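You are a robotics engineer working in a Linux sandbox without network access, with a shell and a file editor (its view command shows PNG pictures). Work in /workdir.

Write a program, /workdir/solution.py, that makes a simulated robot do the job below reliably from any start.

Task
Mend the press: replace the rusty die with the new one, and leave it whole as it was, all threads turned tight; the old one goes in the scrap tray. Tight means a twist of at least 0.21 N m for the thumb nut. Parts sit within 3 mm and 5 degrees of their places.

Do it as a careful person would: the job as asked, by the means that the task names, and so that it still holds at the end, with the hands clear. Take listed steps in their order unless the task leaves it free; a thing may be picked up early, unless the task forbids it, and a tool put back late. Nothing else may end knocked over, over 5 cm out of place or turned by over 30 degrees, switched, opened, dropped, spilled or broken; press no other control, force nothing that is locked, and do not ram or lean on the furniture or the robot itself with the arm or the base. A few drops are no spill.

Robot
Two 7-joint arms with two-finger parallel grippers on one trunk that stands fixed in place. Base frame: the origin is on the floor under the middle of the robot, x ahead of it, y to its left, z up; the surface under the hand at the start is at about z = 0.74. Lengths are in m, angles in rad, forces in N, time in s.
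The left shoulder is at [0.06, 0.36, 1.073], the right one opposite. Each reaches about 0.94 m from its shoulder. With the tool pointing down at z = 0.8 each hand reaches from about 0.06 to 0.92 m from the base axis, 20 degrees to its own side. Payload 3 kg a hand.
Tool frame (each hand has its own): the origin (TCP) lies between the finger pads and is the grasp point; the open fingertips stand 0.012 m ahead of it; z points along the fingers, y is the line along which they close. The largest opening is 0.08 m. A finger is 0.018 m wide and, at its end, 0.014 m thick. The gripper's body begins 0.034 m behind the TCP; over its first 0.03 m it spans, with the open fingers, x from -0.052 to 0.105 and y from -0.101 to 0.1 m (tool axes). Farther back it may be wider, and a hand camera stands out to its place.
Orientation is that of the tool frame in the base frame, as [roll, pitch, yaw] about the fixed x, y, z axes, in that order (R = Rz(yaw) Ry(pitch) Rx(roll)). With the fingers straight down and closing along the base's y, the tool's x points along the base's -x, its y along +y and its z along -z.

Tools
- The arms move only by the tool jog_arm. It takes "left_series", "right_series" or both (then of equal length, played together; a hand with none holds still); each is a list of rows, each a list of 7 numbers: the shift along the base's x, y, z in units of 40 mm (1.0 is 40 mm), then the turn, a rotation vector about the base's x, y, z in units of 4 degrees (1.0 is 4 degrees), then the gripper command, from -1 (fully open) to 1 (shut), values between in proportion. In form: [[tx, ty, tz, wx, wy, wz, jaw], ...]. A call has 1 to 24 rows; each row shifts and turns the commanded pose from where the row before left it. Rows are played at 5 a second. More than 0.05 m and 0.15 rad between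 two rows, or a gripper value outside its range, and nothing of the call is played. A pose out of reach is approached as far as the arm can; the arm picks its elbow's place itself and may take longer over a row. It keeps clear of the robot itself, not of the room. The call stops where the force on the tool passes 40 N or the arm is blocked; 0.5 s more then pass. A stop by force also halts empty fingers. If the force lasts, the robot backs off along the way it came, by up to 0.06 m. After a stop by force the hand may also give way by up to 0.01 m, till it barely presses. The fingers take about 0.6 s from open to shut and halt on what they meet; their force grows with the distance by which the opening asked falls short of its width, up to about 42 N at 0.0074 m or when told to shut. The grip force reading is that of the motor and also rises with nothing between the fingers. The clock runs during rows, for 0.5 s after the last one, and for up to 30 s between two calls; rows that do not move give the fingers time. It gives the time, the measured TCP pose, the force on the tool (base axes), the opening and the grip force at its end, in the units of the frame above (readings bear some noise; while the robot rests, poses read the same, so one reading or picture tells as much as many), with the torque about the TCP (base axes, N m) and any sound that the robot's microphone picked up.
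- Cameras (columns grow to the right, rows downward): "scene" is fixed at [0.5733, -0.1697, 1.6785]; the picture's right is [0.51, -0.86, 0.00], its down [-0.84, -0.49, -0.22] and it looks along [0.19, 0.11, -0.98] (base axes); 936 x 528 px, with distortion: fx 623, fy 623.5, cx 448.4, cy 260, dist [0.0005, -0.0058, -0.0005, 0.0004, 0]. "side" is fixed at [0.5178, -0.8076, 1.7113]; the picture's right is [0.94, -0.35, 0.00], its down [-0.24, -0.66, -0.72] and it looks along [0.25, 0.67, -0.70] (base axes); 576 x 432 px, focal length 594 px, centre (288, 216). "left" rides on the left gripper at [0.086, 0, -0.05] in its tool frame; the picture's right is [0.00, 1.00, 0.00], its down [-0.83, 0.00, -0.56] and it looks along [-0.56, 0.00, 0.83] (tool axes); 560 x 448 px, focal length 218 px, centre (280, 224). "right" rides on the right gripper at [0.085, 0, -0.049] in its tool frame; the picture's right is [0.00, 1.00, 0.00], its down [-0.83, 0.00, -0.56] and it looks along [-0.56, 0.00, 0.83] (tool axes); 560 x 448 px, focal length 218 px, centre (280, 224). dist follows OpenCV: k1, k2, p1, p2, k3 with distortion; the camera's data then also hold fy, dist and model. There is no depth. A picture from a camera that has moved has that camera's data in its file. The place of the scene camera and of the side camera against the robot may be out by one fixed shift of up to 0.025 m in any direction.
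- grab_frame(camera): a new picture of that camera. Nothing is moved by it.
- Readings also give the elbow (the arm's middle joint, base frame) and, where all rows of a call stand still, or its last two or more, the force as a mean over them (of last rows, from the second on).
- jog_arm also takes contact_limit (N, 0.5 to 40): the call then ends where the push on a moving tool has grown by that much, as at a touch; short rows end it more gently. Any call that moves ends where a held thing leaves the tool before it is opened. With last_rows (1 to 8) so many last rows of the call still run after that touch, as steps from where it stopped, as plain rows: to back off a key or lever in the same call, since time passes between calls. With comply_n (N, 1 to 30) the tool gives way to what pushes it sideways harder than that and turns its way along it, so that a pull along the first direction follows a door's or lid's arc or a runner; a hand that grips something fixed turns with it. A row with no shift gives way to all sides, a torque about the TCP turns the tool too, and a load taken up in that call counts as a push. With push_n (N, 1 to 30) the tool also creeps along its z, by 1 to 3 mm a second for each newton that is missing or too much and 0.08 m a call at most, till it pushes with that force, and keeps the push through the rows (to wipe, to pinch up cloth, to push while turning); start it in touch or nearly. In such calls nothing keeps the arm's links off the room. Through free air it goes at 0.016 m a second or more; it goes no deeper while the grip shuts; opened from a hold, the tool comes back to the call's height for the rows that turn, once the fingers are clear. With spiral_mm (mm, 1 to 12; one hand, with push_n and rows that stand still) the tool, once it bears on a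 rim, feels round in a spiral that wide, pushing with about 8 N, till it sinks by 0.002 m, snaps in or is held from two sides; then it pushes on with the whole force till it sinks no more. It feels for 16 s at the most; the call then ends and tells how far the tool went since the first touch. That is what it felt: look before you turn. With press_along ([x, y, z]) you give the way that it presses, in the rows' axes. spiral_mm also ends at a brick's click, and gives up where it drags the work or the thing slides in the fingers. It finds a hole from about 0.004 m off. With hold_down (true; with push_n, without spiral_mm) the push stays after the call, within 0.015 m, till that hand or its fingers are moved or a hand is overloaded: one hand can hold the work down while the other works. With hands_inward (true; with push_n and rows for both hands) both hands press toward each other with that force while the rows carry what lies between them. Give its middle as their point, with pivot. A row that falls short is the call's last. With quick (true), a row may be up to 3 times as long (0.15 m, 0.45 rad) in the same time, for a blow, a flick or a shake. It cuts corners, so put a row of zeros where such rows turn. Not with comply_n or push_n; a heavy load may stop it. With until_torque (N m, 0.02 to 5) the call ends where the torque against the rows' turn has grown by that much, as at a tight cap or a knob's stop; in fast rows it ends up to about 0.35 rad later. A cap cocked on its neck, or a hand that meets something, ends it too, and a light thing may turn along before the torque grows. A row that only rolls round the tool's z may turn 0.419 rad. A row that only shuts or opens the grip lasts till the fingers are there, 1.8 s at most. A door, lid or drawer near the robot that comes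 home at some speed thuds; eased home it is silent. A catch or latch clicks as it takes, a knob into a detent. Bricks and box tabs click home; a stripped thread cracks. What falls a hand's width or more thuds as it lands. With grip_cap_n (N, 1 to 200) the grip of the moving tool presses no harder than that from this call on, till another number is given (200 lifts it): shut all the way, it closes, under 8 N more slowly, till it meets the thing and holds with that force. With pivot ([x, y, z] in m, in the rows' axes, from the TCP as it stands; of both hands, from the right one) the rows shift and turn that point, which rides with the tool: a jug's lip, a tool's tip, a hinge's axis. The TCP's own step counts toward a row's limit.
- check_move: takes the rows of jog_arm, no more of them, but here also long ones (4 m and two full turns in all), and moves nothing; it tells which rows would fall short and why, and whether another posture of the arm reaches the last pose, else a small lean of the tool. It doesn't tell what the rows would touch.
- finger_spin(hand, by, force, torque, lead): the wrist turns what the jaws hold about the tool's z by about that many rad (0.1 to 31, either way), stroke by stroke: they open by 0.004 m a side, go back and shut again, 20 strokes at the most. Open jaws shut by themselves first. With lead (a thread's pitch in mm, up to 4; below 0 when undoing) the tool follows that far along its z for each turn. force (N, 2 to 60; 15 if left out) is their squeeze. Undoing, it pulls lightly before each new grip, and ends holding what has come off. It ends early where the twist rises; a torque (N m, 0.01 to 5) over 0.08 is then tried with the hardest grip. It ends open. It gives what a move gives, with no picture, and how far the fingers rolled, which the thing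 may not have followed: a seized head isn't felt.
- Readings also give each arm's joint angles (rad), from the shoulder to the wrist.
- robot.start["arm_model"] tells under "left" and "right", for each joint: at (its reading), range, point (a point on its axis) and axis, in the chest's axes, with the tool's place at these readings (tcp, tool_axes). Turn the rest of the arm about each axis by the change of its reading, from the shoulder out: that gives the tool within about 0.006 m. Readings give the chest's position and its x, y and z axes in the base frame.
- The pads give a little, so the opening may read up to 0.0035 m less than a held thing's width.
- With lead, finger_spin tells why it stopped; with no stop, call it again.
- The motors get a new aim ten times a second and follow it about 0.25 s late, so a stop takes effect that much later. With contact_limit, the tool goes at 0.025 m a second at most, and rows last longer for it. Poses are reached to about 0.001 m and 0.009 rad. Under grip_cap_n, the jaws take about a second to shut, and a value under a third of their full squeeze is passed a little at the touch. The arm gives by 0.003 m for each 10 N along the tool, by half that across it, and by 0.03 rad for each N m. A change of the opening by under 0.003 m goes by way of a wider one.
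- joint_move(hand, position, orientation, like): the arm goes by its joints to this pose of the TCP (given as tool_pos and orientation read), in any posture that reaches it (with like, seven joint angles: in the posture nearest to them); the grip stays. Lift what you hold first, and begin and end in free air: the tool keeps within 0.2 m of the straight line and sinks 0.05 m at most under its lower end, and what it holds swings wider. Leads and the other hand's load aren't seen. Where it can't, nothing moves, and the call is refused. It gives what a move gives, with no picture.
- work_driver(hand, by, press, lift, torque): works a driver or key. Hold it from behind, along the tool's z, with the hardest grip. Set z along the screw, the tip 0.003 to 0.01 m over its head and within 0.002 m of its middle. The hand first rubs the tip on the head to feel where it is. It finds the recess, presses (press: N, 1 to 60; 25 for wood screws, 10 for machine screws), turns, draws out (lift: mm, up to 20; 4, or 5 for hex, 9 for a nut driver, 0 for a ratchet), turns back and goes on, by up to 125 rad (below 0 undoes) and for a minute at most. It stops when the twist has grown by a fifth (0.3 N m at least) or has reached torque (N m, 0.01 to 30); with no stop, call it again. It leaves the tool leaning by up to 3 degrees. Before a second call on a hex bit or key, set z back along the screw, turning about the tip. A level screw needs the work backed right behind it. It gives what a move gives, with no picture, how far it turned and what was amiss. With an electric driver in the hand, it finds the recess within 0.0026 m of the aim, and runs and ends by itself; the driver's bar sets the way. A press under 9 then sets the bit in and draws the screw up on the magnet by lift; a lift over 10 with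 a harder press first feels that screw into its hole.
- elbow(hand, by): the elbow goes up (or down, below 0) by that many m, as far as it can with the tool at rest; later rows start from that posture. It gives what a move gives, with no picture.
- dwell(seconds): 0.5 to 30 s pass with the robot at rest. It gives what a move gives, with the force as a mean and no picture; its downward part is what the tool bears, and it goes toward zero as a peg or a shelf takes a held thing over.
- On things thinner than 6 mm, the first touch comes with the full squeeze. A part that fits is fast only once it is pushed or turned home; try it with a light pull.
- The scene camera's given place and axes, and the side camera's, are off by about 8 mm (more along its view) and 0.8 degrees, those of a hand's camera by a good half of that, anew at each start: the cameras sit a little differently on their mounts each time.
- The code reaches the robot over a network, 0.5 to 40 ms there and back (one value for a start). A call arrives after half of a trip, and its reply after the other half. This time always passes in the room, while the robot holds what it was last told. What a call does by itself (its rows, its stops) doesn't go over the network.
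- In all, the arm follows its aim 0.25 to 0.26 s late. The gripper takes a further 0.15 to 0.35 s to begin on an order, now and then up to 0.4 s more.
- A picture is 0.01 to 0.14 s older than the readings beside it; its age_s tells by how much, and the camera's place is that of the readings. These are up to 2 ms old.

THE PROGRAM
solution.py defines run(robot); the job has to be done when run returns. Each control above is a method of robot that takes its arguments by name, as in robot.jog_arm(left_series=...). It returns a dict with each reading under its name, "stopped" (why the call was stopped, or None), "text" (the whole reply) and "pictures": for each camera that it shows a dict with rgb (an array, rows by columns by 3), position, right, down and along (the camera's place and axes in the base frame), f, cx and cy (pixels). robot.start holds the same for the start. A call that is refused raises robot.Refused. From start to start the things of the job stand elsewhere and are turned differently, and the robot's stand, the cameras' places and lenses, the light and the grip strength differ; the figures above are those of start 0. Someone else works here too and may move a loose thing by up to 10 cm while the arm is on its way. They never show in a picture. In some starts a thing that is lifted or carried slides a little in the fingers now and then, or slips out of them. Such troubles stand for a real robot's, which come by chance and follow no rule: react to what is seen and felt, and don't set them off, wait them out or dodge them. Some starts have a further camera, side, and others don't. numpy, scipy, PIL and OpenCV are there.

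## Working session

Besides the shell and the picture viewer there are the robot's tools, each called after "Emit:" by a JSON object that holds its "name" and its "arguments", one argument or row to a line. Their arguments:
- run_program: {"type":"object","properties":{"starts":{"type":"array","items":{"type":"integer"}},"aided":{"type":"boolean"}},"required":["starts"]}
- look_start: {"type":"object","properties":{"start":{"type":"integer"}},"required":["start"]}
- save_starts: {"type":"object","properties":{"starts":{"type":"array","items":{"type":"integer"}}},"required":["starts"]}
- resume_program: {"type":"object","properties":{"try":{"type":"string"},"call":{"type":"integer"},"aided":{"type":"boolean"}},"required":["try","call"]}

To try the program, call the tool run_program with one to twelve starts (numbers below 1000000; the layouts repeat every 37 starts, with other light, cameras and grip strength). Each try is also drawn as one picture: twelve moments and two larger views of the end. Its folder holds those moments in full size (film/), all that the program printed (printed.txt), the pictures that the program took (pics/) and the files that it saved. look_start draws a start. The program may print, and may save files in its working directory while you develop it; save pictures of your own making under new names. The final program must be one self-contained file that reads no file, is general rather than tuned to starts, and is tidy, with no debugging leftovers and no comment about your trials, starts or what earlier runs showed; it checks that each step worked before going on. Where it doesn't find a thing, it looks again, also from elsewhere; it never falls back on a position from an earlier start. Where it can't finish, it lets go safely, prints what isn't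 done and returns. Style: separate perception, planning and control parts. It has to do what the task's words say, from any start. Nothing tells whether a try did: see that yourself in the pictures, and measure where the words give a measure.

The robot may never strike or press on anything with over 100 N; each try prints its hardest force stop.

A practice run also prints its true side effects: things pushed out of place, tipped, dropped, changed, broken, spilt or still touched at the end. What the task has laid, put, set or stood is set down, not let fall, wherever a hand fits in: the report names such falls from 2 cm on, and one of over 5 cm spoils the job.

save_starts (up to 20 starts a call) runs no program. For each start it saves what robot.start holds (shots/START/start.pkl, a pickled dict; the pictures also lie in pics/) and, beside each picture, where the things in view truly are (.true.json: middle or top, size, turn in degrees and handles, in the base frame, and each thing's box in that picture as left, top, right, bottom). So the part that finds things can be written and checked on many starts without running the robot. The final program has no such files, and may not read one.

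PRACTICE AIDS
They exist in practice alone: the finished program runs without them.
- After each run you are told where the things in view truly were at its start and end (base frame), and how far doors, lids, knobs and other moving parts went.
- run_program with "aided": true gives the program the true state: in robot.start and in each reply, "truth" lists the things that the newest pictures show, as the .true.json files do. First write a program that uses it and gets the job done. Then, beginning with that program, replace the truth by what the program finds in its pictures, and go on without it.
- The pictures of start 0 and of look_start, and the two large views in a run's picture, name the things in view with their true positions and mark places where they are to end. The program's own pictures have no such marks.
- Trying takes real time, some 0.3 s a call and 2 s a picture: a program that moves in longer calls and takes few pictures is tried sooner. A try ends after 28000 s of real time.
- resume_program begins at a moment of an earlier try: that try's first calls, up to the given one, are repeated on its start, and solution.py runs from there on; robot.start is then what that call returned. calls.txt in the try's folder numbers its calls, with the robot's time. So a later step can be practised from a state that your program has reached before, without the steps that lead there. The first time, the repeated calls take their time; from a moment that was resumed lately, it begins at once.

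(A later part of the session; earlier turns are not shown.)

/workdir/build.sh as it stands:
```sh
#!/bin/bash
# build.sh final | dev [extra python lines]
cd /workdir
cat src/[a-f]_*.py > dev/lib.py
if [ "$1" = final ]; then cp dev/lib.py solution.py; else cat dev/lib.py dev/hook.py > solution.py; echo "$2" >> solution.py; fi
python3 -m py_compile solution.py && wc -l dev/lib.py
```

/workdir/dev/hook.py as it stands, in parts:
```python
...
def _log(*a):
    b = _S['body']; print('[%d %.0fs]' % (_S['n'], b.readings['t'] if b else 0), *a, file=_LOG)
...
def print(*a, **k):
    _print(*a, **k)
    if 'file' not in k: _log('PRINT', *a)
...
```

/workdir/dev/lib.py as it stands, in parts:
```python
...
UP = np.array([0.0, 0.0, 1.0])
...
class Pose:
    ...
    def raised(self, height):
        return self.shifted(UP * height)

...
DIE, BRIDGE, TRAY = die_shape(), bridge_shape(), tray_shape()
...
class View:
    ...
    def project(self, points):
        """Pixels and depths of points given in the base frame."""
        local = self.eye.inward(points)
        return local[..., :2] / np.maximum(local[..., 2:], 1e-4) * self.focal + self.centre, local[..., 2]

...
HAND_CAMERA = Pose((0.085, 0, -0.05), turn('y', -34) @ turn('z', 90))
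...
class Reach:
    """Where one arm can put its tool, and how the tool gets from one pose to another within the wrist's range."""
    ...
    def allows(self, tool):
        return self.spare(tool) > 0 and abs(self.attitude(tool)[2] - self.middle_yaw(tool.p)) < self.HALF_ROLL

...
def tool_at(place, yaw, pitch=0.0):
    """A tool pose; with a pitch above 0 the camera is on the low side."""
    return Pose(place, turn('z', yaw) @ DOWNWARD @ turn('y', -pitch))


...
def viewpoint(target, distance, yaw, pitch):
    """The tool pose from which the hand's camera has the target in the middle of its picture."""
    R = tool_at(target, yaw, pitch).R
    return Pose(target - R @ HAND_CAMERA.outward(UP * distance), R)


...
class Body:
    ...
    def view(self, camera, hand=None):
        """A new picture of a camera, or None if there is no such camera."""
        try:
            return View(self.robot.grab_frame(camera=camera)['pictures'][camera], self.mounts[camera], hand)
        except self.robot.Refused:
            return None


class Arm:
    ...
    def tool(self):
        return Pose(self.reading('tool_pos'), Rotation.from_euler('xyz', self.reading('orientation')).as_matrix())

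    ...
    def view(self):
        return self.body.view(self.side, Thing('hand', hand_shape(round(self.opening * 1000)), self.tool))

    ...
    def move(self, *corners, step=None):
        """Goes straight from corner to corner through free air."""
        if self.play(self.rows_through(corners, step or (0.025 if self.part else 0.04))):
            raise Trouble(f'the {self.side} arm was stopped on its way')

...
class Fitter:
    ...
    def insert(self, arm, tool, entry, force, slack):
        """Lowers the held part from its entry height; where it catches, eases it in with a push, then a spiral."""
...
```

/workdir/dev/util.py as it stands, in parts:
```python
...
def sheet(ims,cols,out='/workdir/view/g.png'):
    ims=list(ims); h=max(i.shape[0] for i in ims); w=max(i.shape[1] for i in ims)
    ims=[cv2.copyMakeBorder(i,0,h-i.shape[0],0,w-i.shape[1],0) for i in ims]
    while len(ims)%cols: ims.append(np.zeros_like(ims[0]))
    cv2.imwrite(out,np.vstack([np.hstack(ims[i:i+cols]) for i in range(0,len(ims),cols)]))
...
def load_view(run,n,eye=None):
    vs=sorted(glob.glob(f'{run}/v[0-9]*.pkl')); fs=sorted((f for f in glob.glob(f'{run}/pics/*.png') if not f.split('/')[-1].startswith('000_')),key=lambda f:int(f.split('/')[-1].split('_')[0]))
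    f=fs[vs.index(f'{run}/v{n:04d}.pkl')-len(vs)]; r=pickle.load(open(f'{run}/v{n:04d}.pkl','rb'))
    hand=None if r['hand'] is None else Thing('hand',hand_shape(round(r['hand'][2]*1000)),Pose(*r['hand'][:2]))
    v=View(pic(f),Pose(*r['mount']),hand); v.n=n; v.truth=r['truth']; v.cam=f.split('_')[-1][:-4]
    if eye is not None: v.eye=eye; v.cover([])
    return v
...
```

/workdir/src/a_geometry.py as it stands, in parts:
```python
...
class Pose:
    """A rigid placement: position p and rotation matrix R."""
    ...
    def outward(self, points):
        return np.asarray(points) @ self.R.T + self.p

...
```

View /workdir/view/g.png

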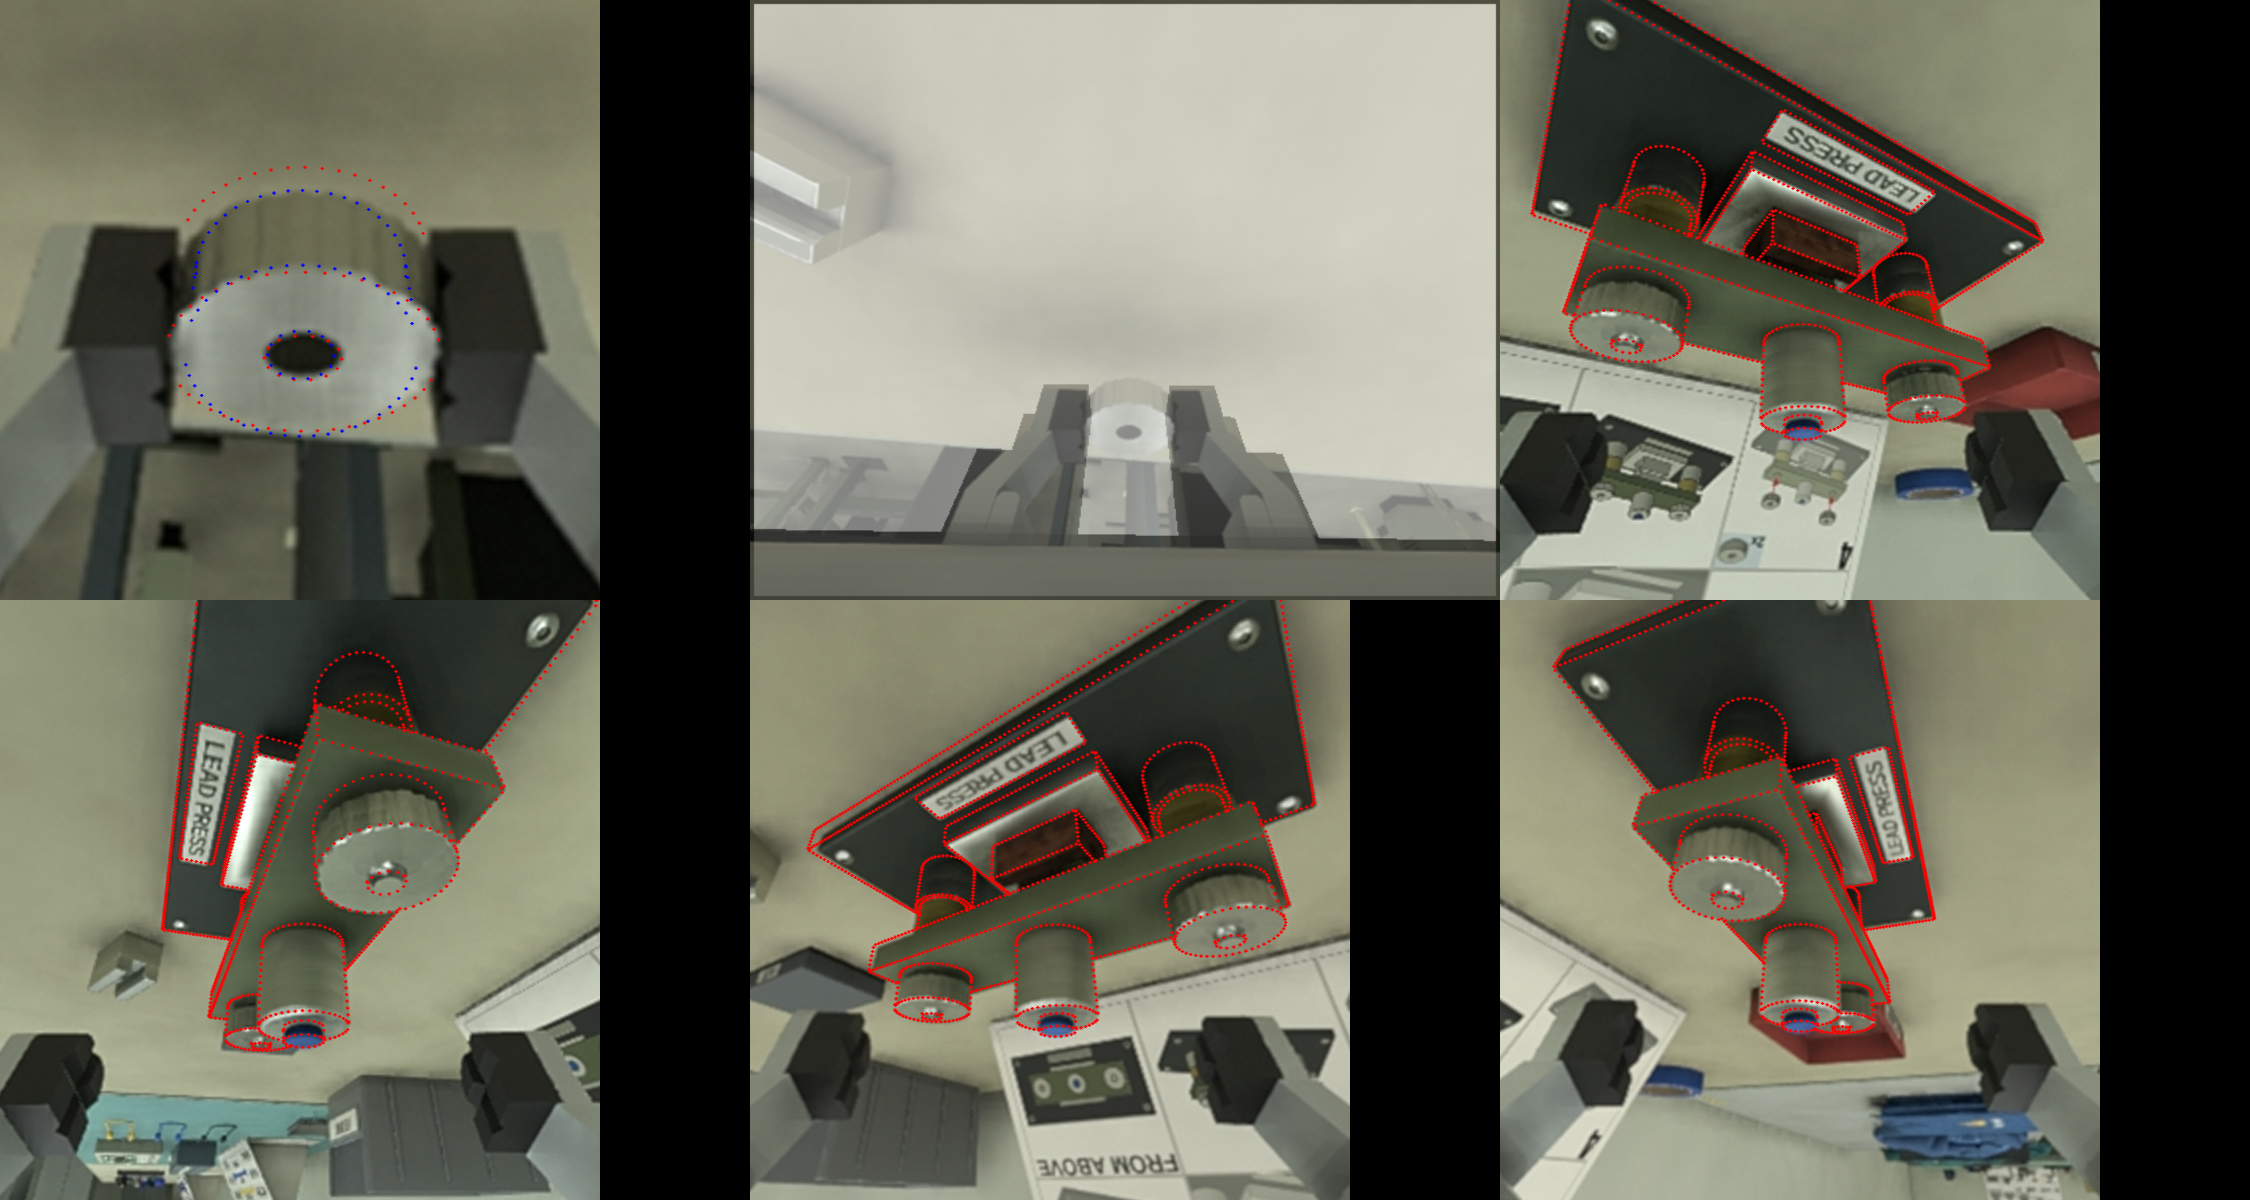

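```bash
cd /workdir && cat dev/dims.py | head -60; ls runs; ls runs/*/pics | head -0; for r in runs/*; do echo $r $(ls $r/pics/*.png | wc -l); done; cat shots/1/pics/000_scene.true.json | head -c 2500
```

```text
import numpy as np, cv2, json, glob, sys
from scipy.spatial.transform import Rotation as Rot
from scipy.ndimage import map_coordinates
np.set_printoptions(precision=4,suppress=True,linewidth=160)
class V:
    def __init__(s,f):
        s.f=f; s.im=cv2.imread(f); j=json.load(open(f[:-4]+'.json')); s.j=j
        s.R0=np.array([j['right'],j['down'],j['along']]); s.c0=np.array(j['position'])
        u,_,vt=np.linalg.svd(s.R0); s.R0=u@vt
        g=cv2.GaussianBlur(s.im.astype(np.float32),(0,0),0.7)
        s.gx=cv2.Sobel(g,-1,1,0)/8; s.gy=cv2.Sobel(g,-1,0,1)/8
    def cam(s,m): return Rot.from_rotvec(m[3:6]).as_matrix()@s.R0, s.c0+s.R0.T@m[:3]
    def proj(s,P,m):
        R,c=s.cam(m); q=(P-c)@R.T
        return q[:,:2]/q[:,2:]*s.j['f']*(1+m[6])+[s.j['cx']+m[7],s.j['cy']+m[8]]
def line(a,b,n):
    t=(np.arange(n)+.5)[:,None]/n; a=np.array(a,float); b=np.array(b,float)
    return a+t*(b-a), np.tile((b-a)/np.linalg.norm(b-a),(n,1))
def rect(x0,x1,y0,y1,z,n=16):
    c=[(x0,y0,z),(x1,y0,z),(x1,y1,z),(x0,y1,z)]
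    return [line(c[i],c[(i+1)%4],n) for i in range(4)]
def circ(x,y,z,r,n=24):
    a=np.arange(n)*2*np.pi/n
    return [(np.c_[x+r*np.cos(a),y+r*np.sin(a),np.full(n,z)],np.c_[-np.sin(a),np.cos(a),0*a])]
def sil(x,y,z0,z1,r,c):
    d=c[:2]-[x,y]; L=np.linalg.norm(d); a=np.arctan2(d[1],d[0]); b=np.arccos(min(1,r/L))
    return [line((x+r*np.cos(t),y+r*np.sin(t),z0),(x+r*np.cos(t),y+r*np.sin(t),z1),8) for t in (a+b,a-b)]
def hidden(P,c,boxes,cyls,e=0.0004):
    D=c-P; h=np.zeros(len(P),bool)
    for lo,hi in boxes:
        a=(np.array(lo)+e-P)/D; b=(np.array(hi)-e-P)/D
        h|=np.maximum(np.minimum(a,b).max(1),0)<np.minimum(np.maximum(a,b).min(1),1)
    for x,y,z0,z1,r in cyls:
        o=P[:,:2]-[x,y]; A=(D[:,:2]**2).sum(1); B=(o*D[:,:2]).sum(1); q=B*B-A*((o**2).sum(1)-(r-e)**2); s=np.sqrt(np.maximum(q,0))
        a=(z0+e-P[:,2])/D[:,2]; b=(z1-e-P[:,2])/D[:,2]
        h|=(q>0)&(np.maximum(np.maximum((-B-s)/A,np.minimum(a,b)),0)<np.minimum((-B+s)/A,np.maximum(a,b)))
    return h
D0=dict(X=0.768,Y=-0.015,px0=-0.056,px1=0.04,py=0.098,pz=0.752,fx=0.026,fy=0.033,fz=0.762,ix=0.0135,iy=0.0205,iz=0.76,lx0=-0.05,lx1=-0.036,ly=0.033,cr=0.012,cz=0.774,sp=0.058,
        sr=0.004,sz=0.825,gr=0.006,gz=0.804,bx=0.021,by=0.076,bz0=0.796,bz1=0.808,kr=0.013,kz=0.838,dr=0.006,dz=0.84,nr=0.015,nz=0.822,scx0=-0.048,scx1=0.032,scy=0.09,scr=0.004,scz=0.754,hr=0.0062)
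def model(d,c,kind):
    c=c-[d['X'],d['Y'],0]
    E=rect(d['px0'],d['px1'],-d['py'],d['py'],d['pz'])+rect(d['px0'],d['px1'],-d['py'],d['py'],0.74)+rect(-d['fx'],d['fx'],-d['fy'],d['fy'],d['fz'])+rect(d['lx0'],d['lx1'],-d['ly'],d['ly'],d['pz']+0.0003,8)
    B=[((d['px0'],-d['py'],0.7),(d['px1'],d['py'],d['pz']))]; C=[]
    for s in (-1,1):
        y=s*d['sp']
        for x in (d['scx0'],d['scx1']): E+=circ(x,s*d['scy'],d['scz'],d['scr'],12)
        if kind!='full': E+=circ(0,y,d['sz'],d['sr']*0.85,12)+sil(0,y,0.81,d['sz']-0.001,d['sr'],c)
        if kind in('bare','die'): E+=circ(0,y,d['cz'],d['cr'])+sil(0,y,0.78,d['gz'],d['gr'],c)
        C+=[(0,y,0.75,d['cz'],d['cr']),(0,y,0.75,d['gz'],d['gr']),(0,y,0.75,d['sz'],d['sr'])]
        if kind=='full': E+=circ(0,y,d['nz'],d['nr']); C+=[(0,y,0.808,d['nz'],d['nr'])]
        if kind in('full','bridge'): C+=[(0,y,0.774,0.8,0.011)]
    if kind=='bare': E+=rect(-d['ix'],d['ix'],-d['iy'],d['iy'],d['iz'],8)
    else: B+=[((-.013,-.02,0.75),(.013,.02,0.779))]
    B+=[((-d['fx'],-d['fy'],0.74),(d['fx'],d['fy'],0.7595))]
    if kind in('full','bridge'):
        E+=rect(-d['bx'],d['bx'],-d['by'],d['by'],d['bz1'])+rect(-d['bx'],d['bx'],-d['by'],d['by'],d['bz0'])+circ(0,0,d['kz'],d['kr'])+circ(0,0,d['dz'],d['dr'],16)+sil(0,0,0.81,0.835,d['kr'],c)
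        B+=[((-d['bx'],-d['by'],d['bz0']),(d['bx'],d['by'],d['bz1']))]; C+=[(0,0,0.8,d['kz'],d['kr'])]
    P=np.vstack([e[0] for e in E]); T=np.vstack([e[1] for e in E])
    return P+[d['X'],d['Y'],0],T,lambda:~hidden(P,c,B,C)
def run(items,iters):
003_start1
004_start1
005_start1
006_start1
007_start1
008_start1
009_start1
010_start1
011_start1
012_start1
013_start1
013_start12
013_start8
014_start1
014_start12
015_start1
016_start1
runs/003_start1 16
runs/004_start1 12
runs/005_start1 10
runs/006_start1 6
runs/007_start1 23
runs/008_start1 23
runs/009_start1 20
runs/010_start1 24
runs/011_start1 44
runs/012_start1 18
runs/013_start1 51
runs/013_start12 51
runs/013_start8 51
runs/014_start1 90
runs/014_start12 88
runs/015_start1 17
runs/016_start1 20
{"time_s": 0.0, "things": [{"name": "new die", "centre": [0.699, -0.163, 0.753], "size": [0.04, 0.026, 0.027], "yaw": 63.0, "tilt": 0, "foot_top_z": [0.74, 0.767], "box": [508, 434, 540, 473]}, {"name": "punch bridge", "centre": [0.768, -0.015, 0.807], "size": [0.152, 0.042, 0.066], "yaw": -90.0, "tilt": 0, "foot_top_z": [0.774, 0.84], "box": [437, 268, 541, 377]}, {"name": "thumb nut", "centre": [0.768, 0.043, 0.815], "size": [0.03, 0.03, 0.014], "yaw": -90.0, "tilt": 0, "foot_top_z": [0.808, 0.822], "box": [446, 273, 469, 297]}, {"name": "thumb nut", "centre": [0.768, -0.073, 0.815], "size": [0.03, 0.03, 0.014], "yaw": -90.0, "tilt": 0, "foot_top_z": [0.808, 0.822], "box": [507, 339, 533, 366]}, {"name": "rusty die", "centre": [0.768, -0.015, 0.765], "size": [0.04, 0.026, 0.027], "yaw": -90.0, "tilt": 0, "foot_top_z": [0.752, 0.779]}, {"name": "former scrap", "top": [0.828, 0.255, 0.744], "size": [0.154, 0.104], "yaw": -90.0}, {"name": "kitting block", "centre": [0.818, -0.265, 0.749], "size": [0.09, 0.07, 0.018], "yaw":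 -90.0, "tilt": 0, "foot_top_z": [0.74, 0.758], "box": [602, 408, 696, 502]}]}
```

```bash
cd /workdir && cat > dev/t4.py <<'E'
from util import *
run='runs/016_start1'; ims=[]
P=Pose((0.768,-0.015,0.74))
for n in (11,13,15,17,21,23,25,27):
    v=load_view(run,n); c=v.project(P.outward([0,0,0.05]))[0].astype(int)
    im=np.clip(v.rgb[...,::-1],0,255); im=(255*(im/255)**0.6).astype(np.uint8); im=cv2.copyMakeBorder(im,200,200,200,200,0)[c[1]+200-110:c[1]+200+110,c[0]+200-130:c[0]+200+130]
    ims.append(cv2.resize(im[::-1,::-1],None,fx=2.6,fy=2.6,interpolation=cv2.INTER_CUBIC))
sheet(ims,3)
E
python3 dev/t4.py && echo OK
```

```text
OK
```

View /workdir/view/g.png

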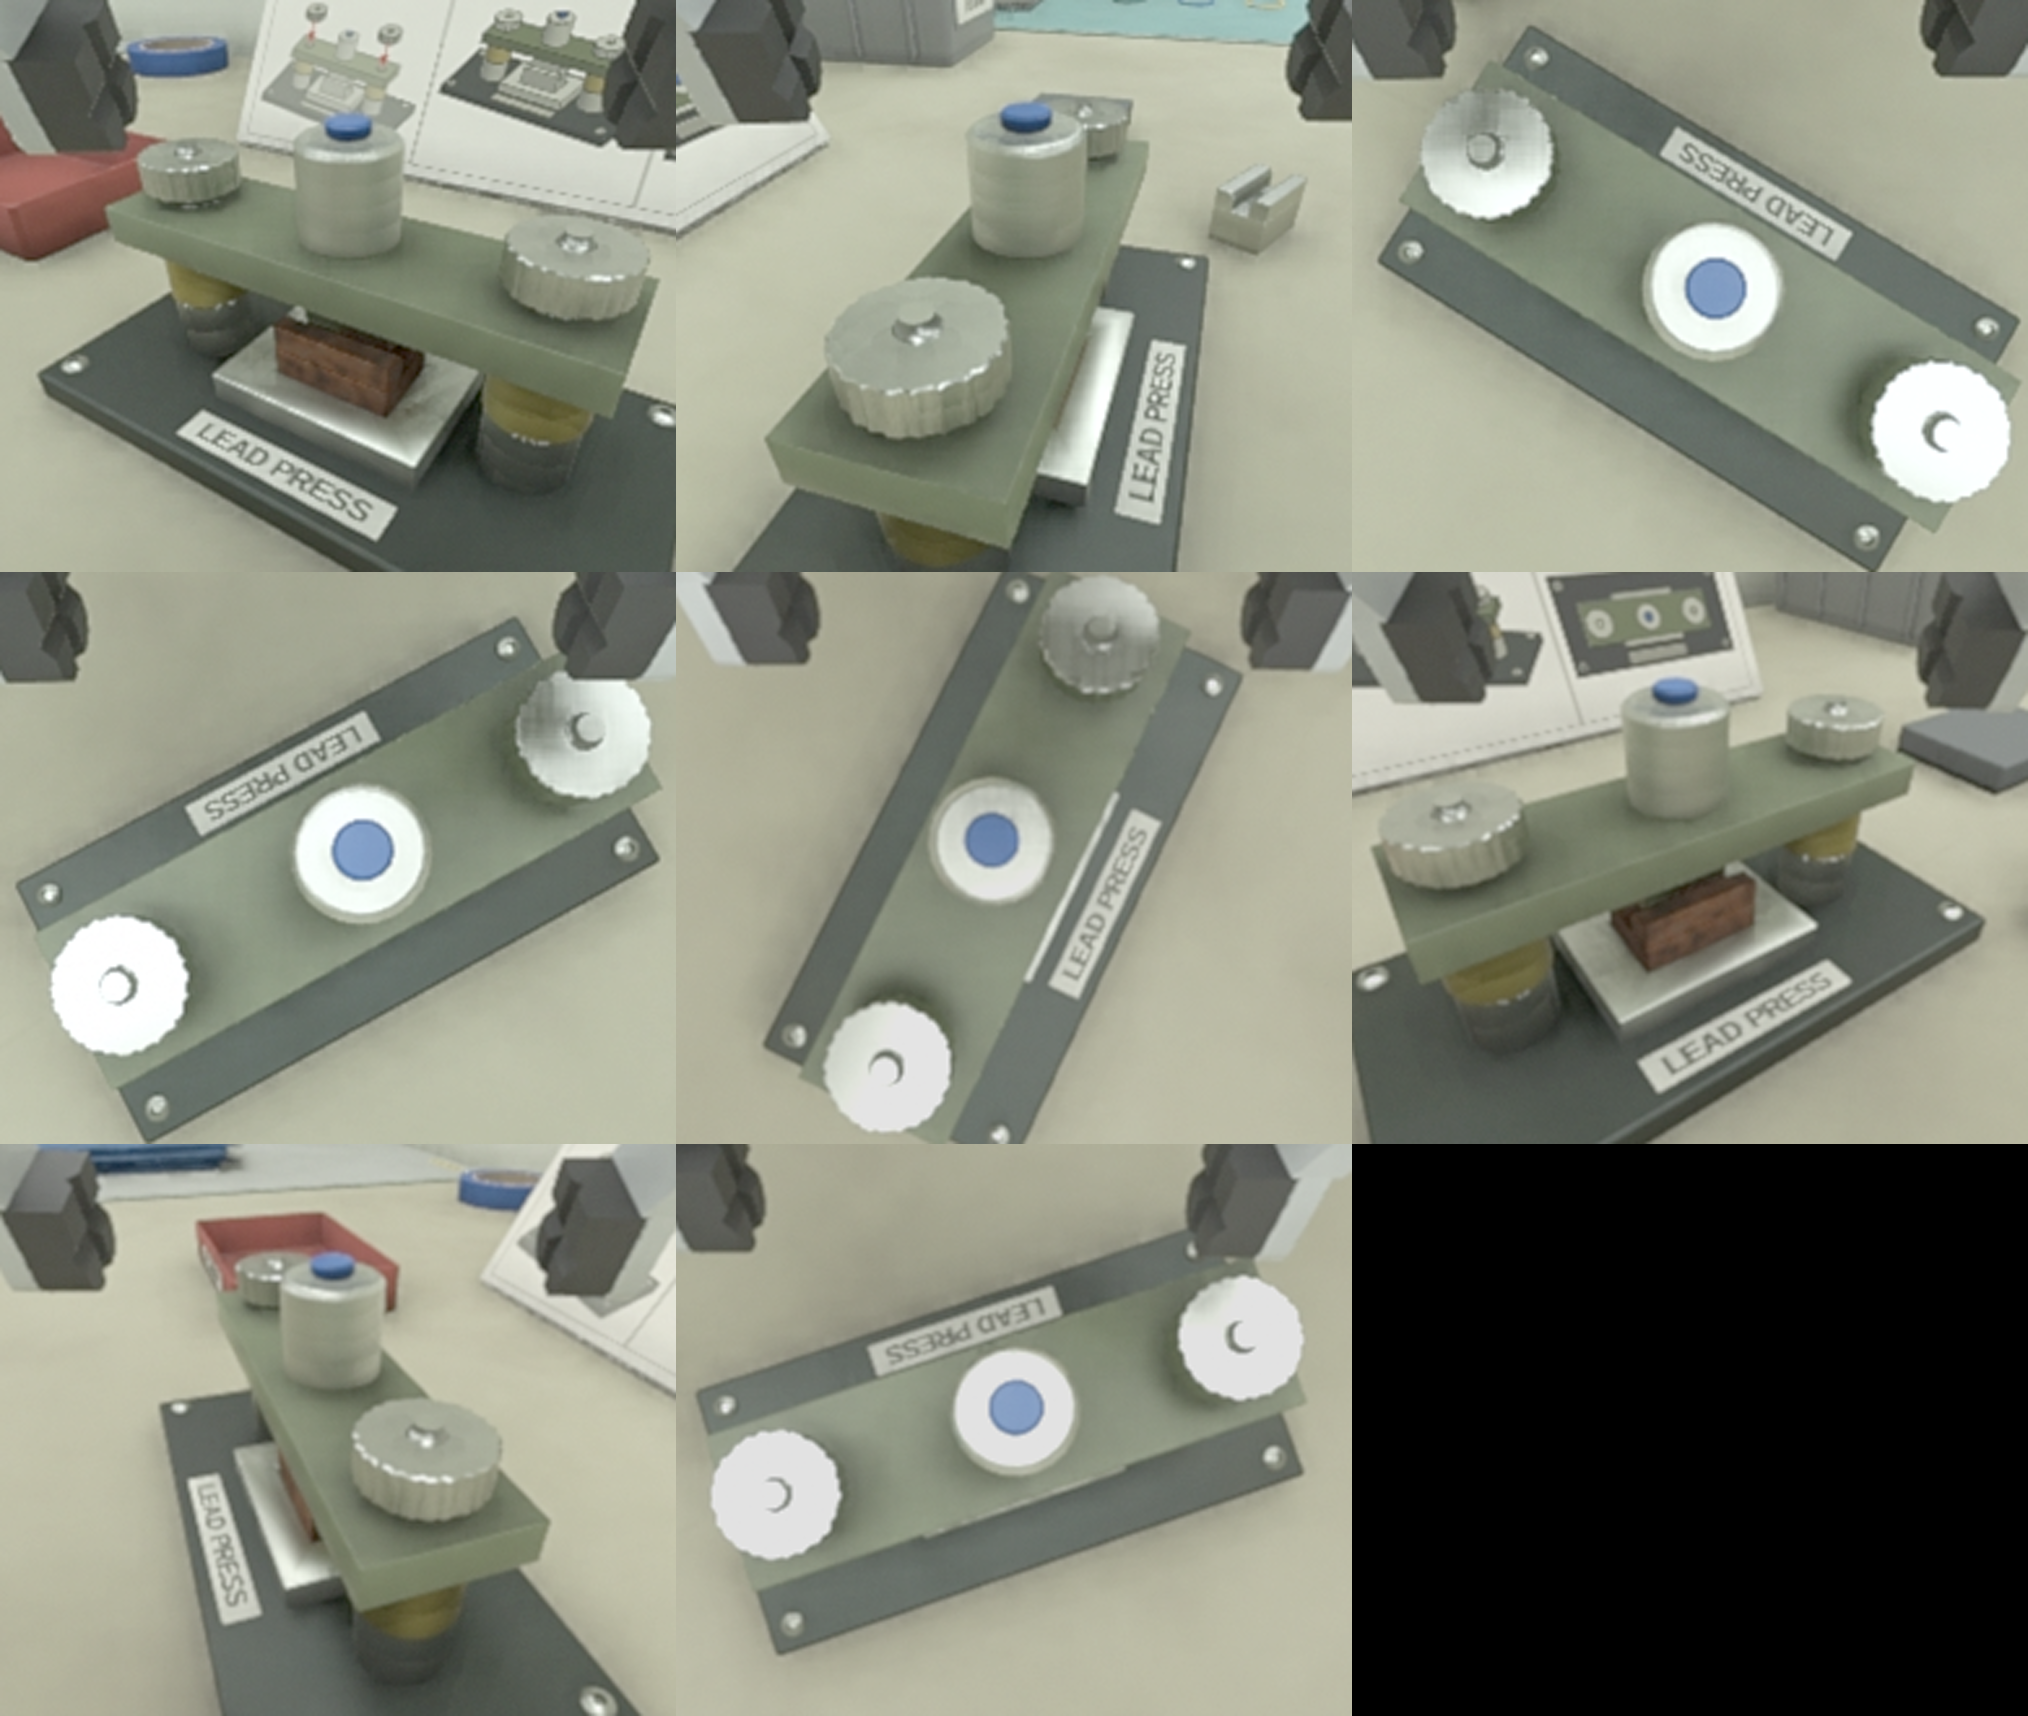

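```bash
cd /workdir && sed -n 85,100p runs/016_start1/moves.txt | cut -c1-220; cat > dev/x_show.py <<'E'
def show(job, arm, part):
    other = [a for a in job.crew.arms.values() if a is not arm][0]
    s = arm.reach.sign
    spot = np.array([0.55, 0.02 * s, 1.02])
    arm.move(arm.tool.raised(1.02 - arm.tool.p[2]), tool_at(spot, 0))
    d = 0.16 if part.shape is not BRIDGE else 0.2
    for yaw, pitch in ((90 * s, -50), (90 * s, -70)):
        other.move(viewpoint(spot - UP * 0.012, d + 0.06, yaw, pitch), viewpoint(spot - UP * 0.012, d, yaw, pitch))
        for a in (0, 60 * s):
            arm.move(tool_at(spot, a)); other.view()
    arm.view()
def EXPERIMENT(job):
    arm = job.crew.arms['right']; arm.asked = 0
    for yaw, pitch in ((90, -50), (-90, -50)):
        t = viewpoint(np.array([0.55, 0, 1.02]), 0.16, yaw, pitch); _log(yaw, t.p, t.R[:, 2], t.outward(HAND_CAMERA.p))
E
python3 - <<'E'
import sys; sys.path.insert(0,'/workdir/dev')
from lib import *
np.set_printoptions(precision=3,suppress=True)
r=Reach('left')
for yaw in (-90,90):
  for pitch in (-55,-30,30,55,70):
    t=viewpoint(np.array([0.55,0,1.02]),0.16,yaw,pitch); print(yaw,pitch,t.p,t.R[:,2],t.outward(HAND_CAMERA.p),(t@HAND_CAMERA).R[:,2],r.allows(t))
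E
```

```text
[98 175.2] jog_arm r 6 {'contact_limit': 3} [0.6508, -0.2691, 0.7568] [0.1, -0.6, -1.0] [-0.02, -0.02, -0.03] 0.0289 34.4 
[99 176.9] jog_arm r 6  [0.6507, -0.2694, 0.8165] [1.0, 0.1, -1.1] [-0.02, 0.01, 0.02] 0.0289 34.2 
[100 179.5] jog_arm r 10  [0.6503, -0.4624, 0.7953] [-0.3, 0.5, 0.1] [-0.04, 0.01, 0.01] 0.0289 34.7 
[102 181.2] jog_arm r 5  [0.6516, -0.4631, 0.7952] [-0.2, -0.5, 0.6] [-0.03, -0.01, 0.02] 0.0289 34.5 
[103 182.3] jog_arm r 2  [0.6505, -0.4632, 0.7768] [-0.2, 0.1, -0.6] [0.01, -0.02, 0.04] 0.0289 34.3 
[104 183.9] jog_arm r 5 {'contact_limit': 3} [0.6513, -0.4636, 0.757] [0.7, -0.3, -0.2] [-0.04, 0.04, 0.0] 0.0289 34.2 
[105 185.6] jog_arm r 6  [0.6513, -0.4637, 0.8163] [0.8, 1.5, -2.3] [0.01, 0.02, -0.03] 0.0289 34.0 
[106 187.7] jog_arm r 7  [0.7408, -0.5124, 0.7946] [0.5, 0.4, 0.5] [0.04, 0.0, -0.01] 0.0289 34.5 
[108 188.8] jog_arm r 2  [0.7414, -0.5137, 0.7776] [-0.4, -0.4, -0.3] [0.04, -0.02, 0.0] 0.0289 34.5 
[109 190.5] jog_arm r 6 {'contact_limit': 3} [0.74, -0.5126, 0.7564] [-0.7, -0.1, -0.5] [0.0, 0.0, 0.01] 0.0289 34.5 
[110 192.4] jog_arm r 7  [0.7402, -0.513, 0.8167] [0.0, -0.3, -0.1] [-0.01, 0.0, -0.02] 0.0289 33.9 
[111 194.2] jog_arm r 6  [0.8213, -0.5326, 0.7949] [0.3, 0.1, -0.1] [-0.01, -0.02, -0.01] 0.0289 34.5 
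[113 195.4] jog_arm r 2  [0.821, -0.5334, 0.7769] [0.7, 0.1, -0.4] [0.02, 0.02, -0.05] 0.0289 33.9 
[114 197.2] jog_arm r 6 {'contact_limit': 3} [0.821, -0.5332, 0.757] [0.2, -0.3, -0.6] [-0.01, 0.0, -0.02] 0.0289 33.9 
[115 202.7] jog_arm r 24  [0.4201, -0.4813, 1.0321] [0.4, -0.2, -0.5] [0.01, -0.01, -0.01] 0.0289 34.0 
[116 203.6] jog_arm r 2  [0.4203, -0.4813, 1.0309] [-0.4, 0.3, -0.8] [-0.01, -0.01, -0.01] 0.0289 34.8 
-90 -55 [ 0.55  -0.065  1.071] [-0.     0.819 -0.574] [ 0.55  -0.057  1.169] [-0.     0.358 -0.934] False
-90 -30 [ 0.55  -0.037  1.094] [-0.     0.5   -0.866] [0.55  0.011 1.18 ] [ 0.    -0.07  -0.998] True
-90 30 [0.55  0.045 1.089] [ 0.    -0.5   -0.866] [0.55  0.144 1.09 ] [ 0.    -0.899 -0.438] True
-90 55 [0.55  0.07  1.064] [ 0.    -0.819 -0.574] [0.55  0.16  1.023] [ 0.    -1.    -0.017] True
-90 70 [0.55  0.079 1.044] [ 0.    -0.94  -0.342] [0.55  0.155 0.981] [ 0.    -0.97   0.242] True
90 -55 [0.55  0.065 1.071] [-0.    -0.819 -0.574] [0.55  0.057 1.169] [-0.    -0.358 -0.934] False
90 -30 [0.55  0.037 1.094] [-0.    -0.5   -0.866] [ 0.55  -0.011  1.18 ] [ 0.     0.07  -0.998] False
90 30 [ 0.55  -0.045  1.089] [ 0.     0.5   -0.866] [ 0.55  -0.144  1.09 ] [ 0.     0.899 -0.438] False
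90 55 [ 0.55  -0.07   1.064] [ 0.     0.819 -0.574] [ 0.55  -0.16   1.023] [ 0.     1.    -0.017] False
90 70 [ 0.55  -0.079  1.044] [ 0.     0.94  -0.342] [ 0.55  -0.155  0.981] [0.    0.97  0.242] False
```

```bash
cd /workdir && cat > dev/x_show.py <<'E'
def show(job, arm, yaws=(0,), d=0.18):
    other = [a for a in job.crew.arms.values() if a is not arm][0]
    s = arm.reach.sign
    spot = np.array([0.55, 0.0, 1.02])
    arm.move(arm.tool.raised(1.02 - arm.tool.p[2]), tool_at(spot, -90 * s))
    for pitch in (55, 80):
        other.move(viewpoint(spot - UP * 0.01, d + 0.06, 90 * s, pitch), viewpoint(spot - UP * 0.01, d, 90 * s, pitch))
        for a in yaws:
            arm.move(tool_at(spot, -90 * s + a)); other.view()
    arm.view()
    other.move(viewpoint(spot, d + 0.15, 90 * s, 55), other.reach.home)
def EXPERIMENT(job):
    arm = job.crew.arms['right']; arm.asked = 0
    show(job, arm)
E
./build.sh dev "RESUME='/workdir/runs/016_start1/state0027.pkl'
$(cat dev/x_show.py)"
```

```text
1765 dev/lib.py
```

Emit:
{"name": "resume_program", "arguments": {
  "try": "016_start1",
  "call": 93,
  "aided": true
}}

```text
start 1: the program ran to its end; ended at 184 s after 9 calls; force stops 0; side effects: former nut1 is still touched; picture: runs/017_start1/film.png
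truly, at the start (base frame, m): new die middle [0.699, -0.163, 0.753], turned 63.0 degrees; punch bridge middle [0.768, -0.015, 0.807], turned -90.0 degrees; thumb nut middle [0.768, 0.043, 0.815], turned -90.0 degrees; thumb nut middle [0.768, -0.073, 0.815], turned -90.0 degrees; rusty die middle [0.768, -0.015, 0.765], turned -90.0 degrees; former scrap top [0.828, 0.255, 0.744], turned -90.0 degrees; kitting block middle [0.818, -0.265, 0.749], turned -90.0 degrees
truly, at the end (base frame, m): new die middle [0.699, -0.163, 0.753], turned 63.0 degrees; punch bridge middle [0.768, -0.015, 0.807], turned -90.0 degrees; thumb nut middle [0.768, 0.043, 0.815], turned -90.0 degrees; thumb nut middle [0.55, -0.001, 1.013], turned -126.0 degrees; rusty die middle [0.768, -0.015, 0.765], turned -90.0 degrees; former scrap top [0.828, 0.255, 0.744], turned -90.0 degrees
```

```bash
cd /workdir && cat runs/017_start1/log.txt; ls runs/017_start1/pics runs/017_start1; cat > dev/t5.py <<'E'
from util import *
run=sys.argv[1]; ims=[]
for f in sorted(glob.glob(run+'/v[0-9]*.pkl')):
    v=load_view(run,int(f[-8:-4])); im=np.clip(v.rgb[...,::-1],0,255).astype(np.uint8); c=v.project(np.array([0.55,0,1.013]))[0].astype(int)
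    ims.append(cv2.resize(im[c[1]-60:c[1]+60,c[0]-60:c[0]+60][::-1,::-1],None,fx=5,fy=5,interpolation=cv2.INTER_CUBIC))
sheet(ims,3)
E
python3 dev/t5.py runs/017_start1
```

```text
[9 184s] END real 13
runs/017_start1:
calls.txt
film
film.png
log.txt
moves.txt
pics
printed.txt
solution.py
v0004.pkl
v0007.pkl
v0008.pkl

runs/017_start1/pics:
120_left.json
120_left.png
123_left.json
123_left.png
124_right.json
124_right.png
```

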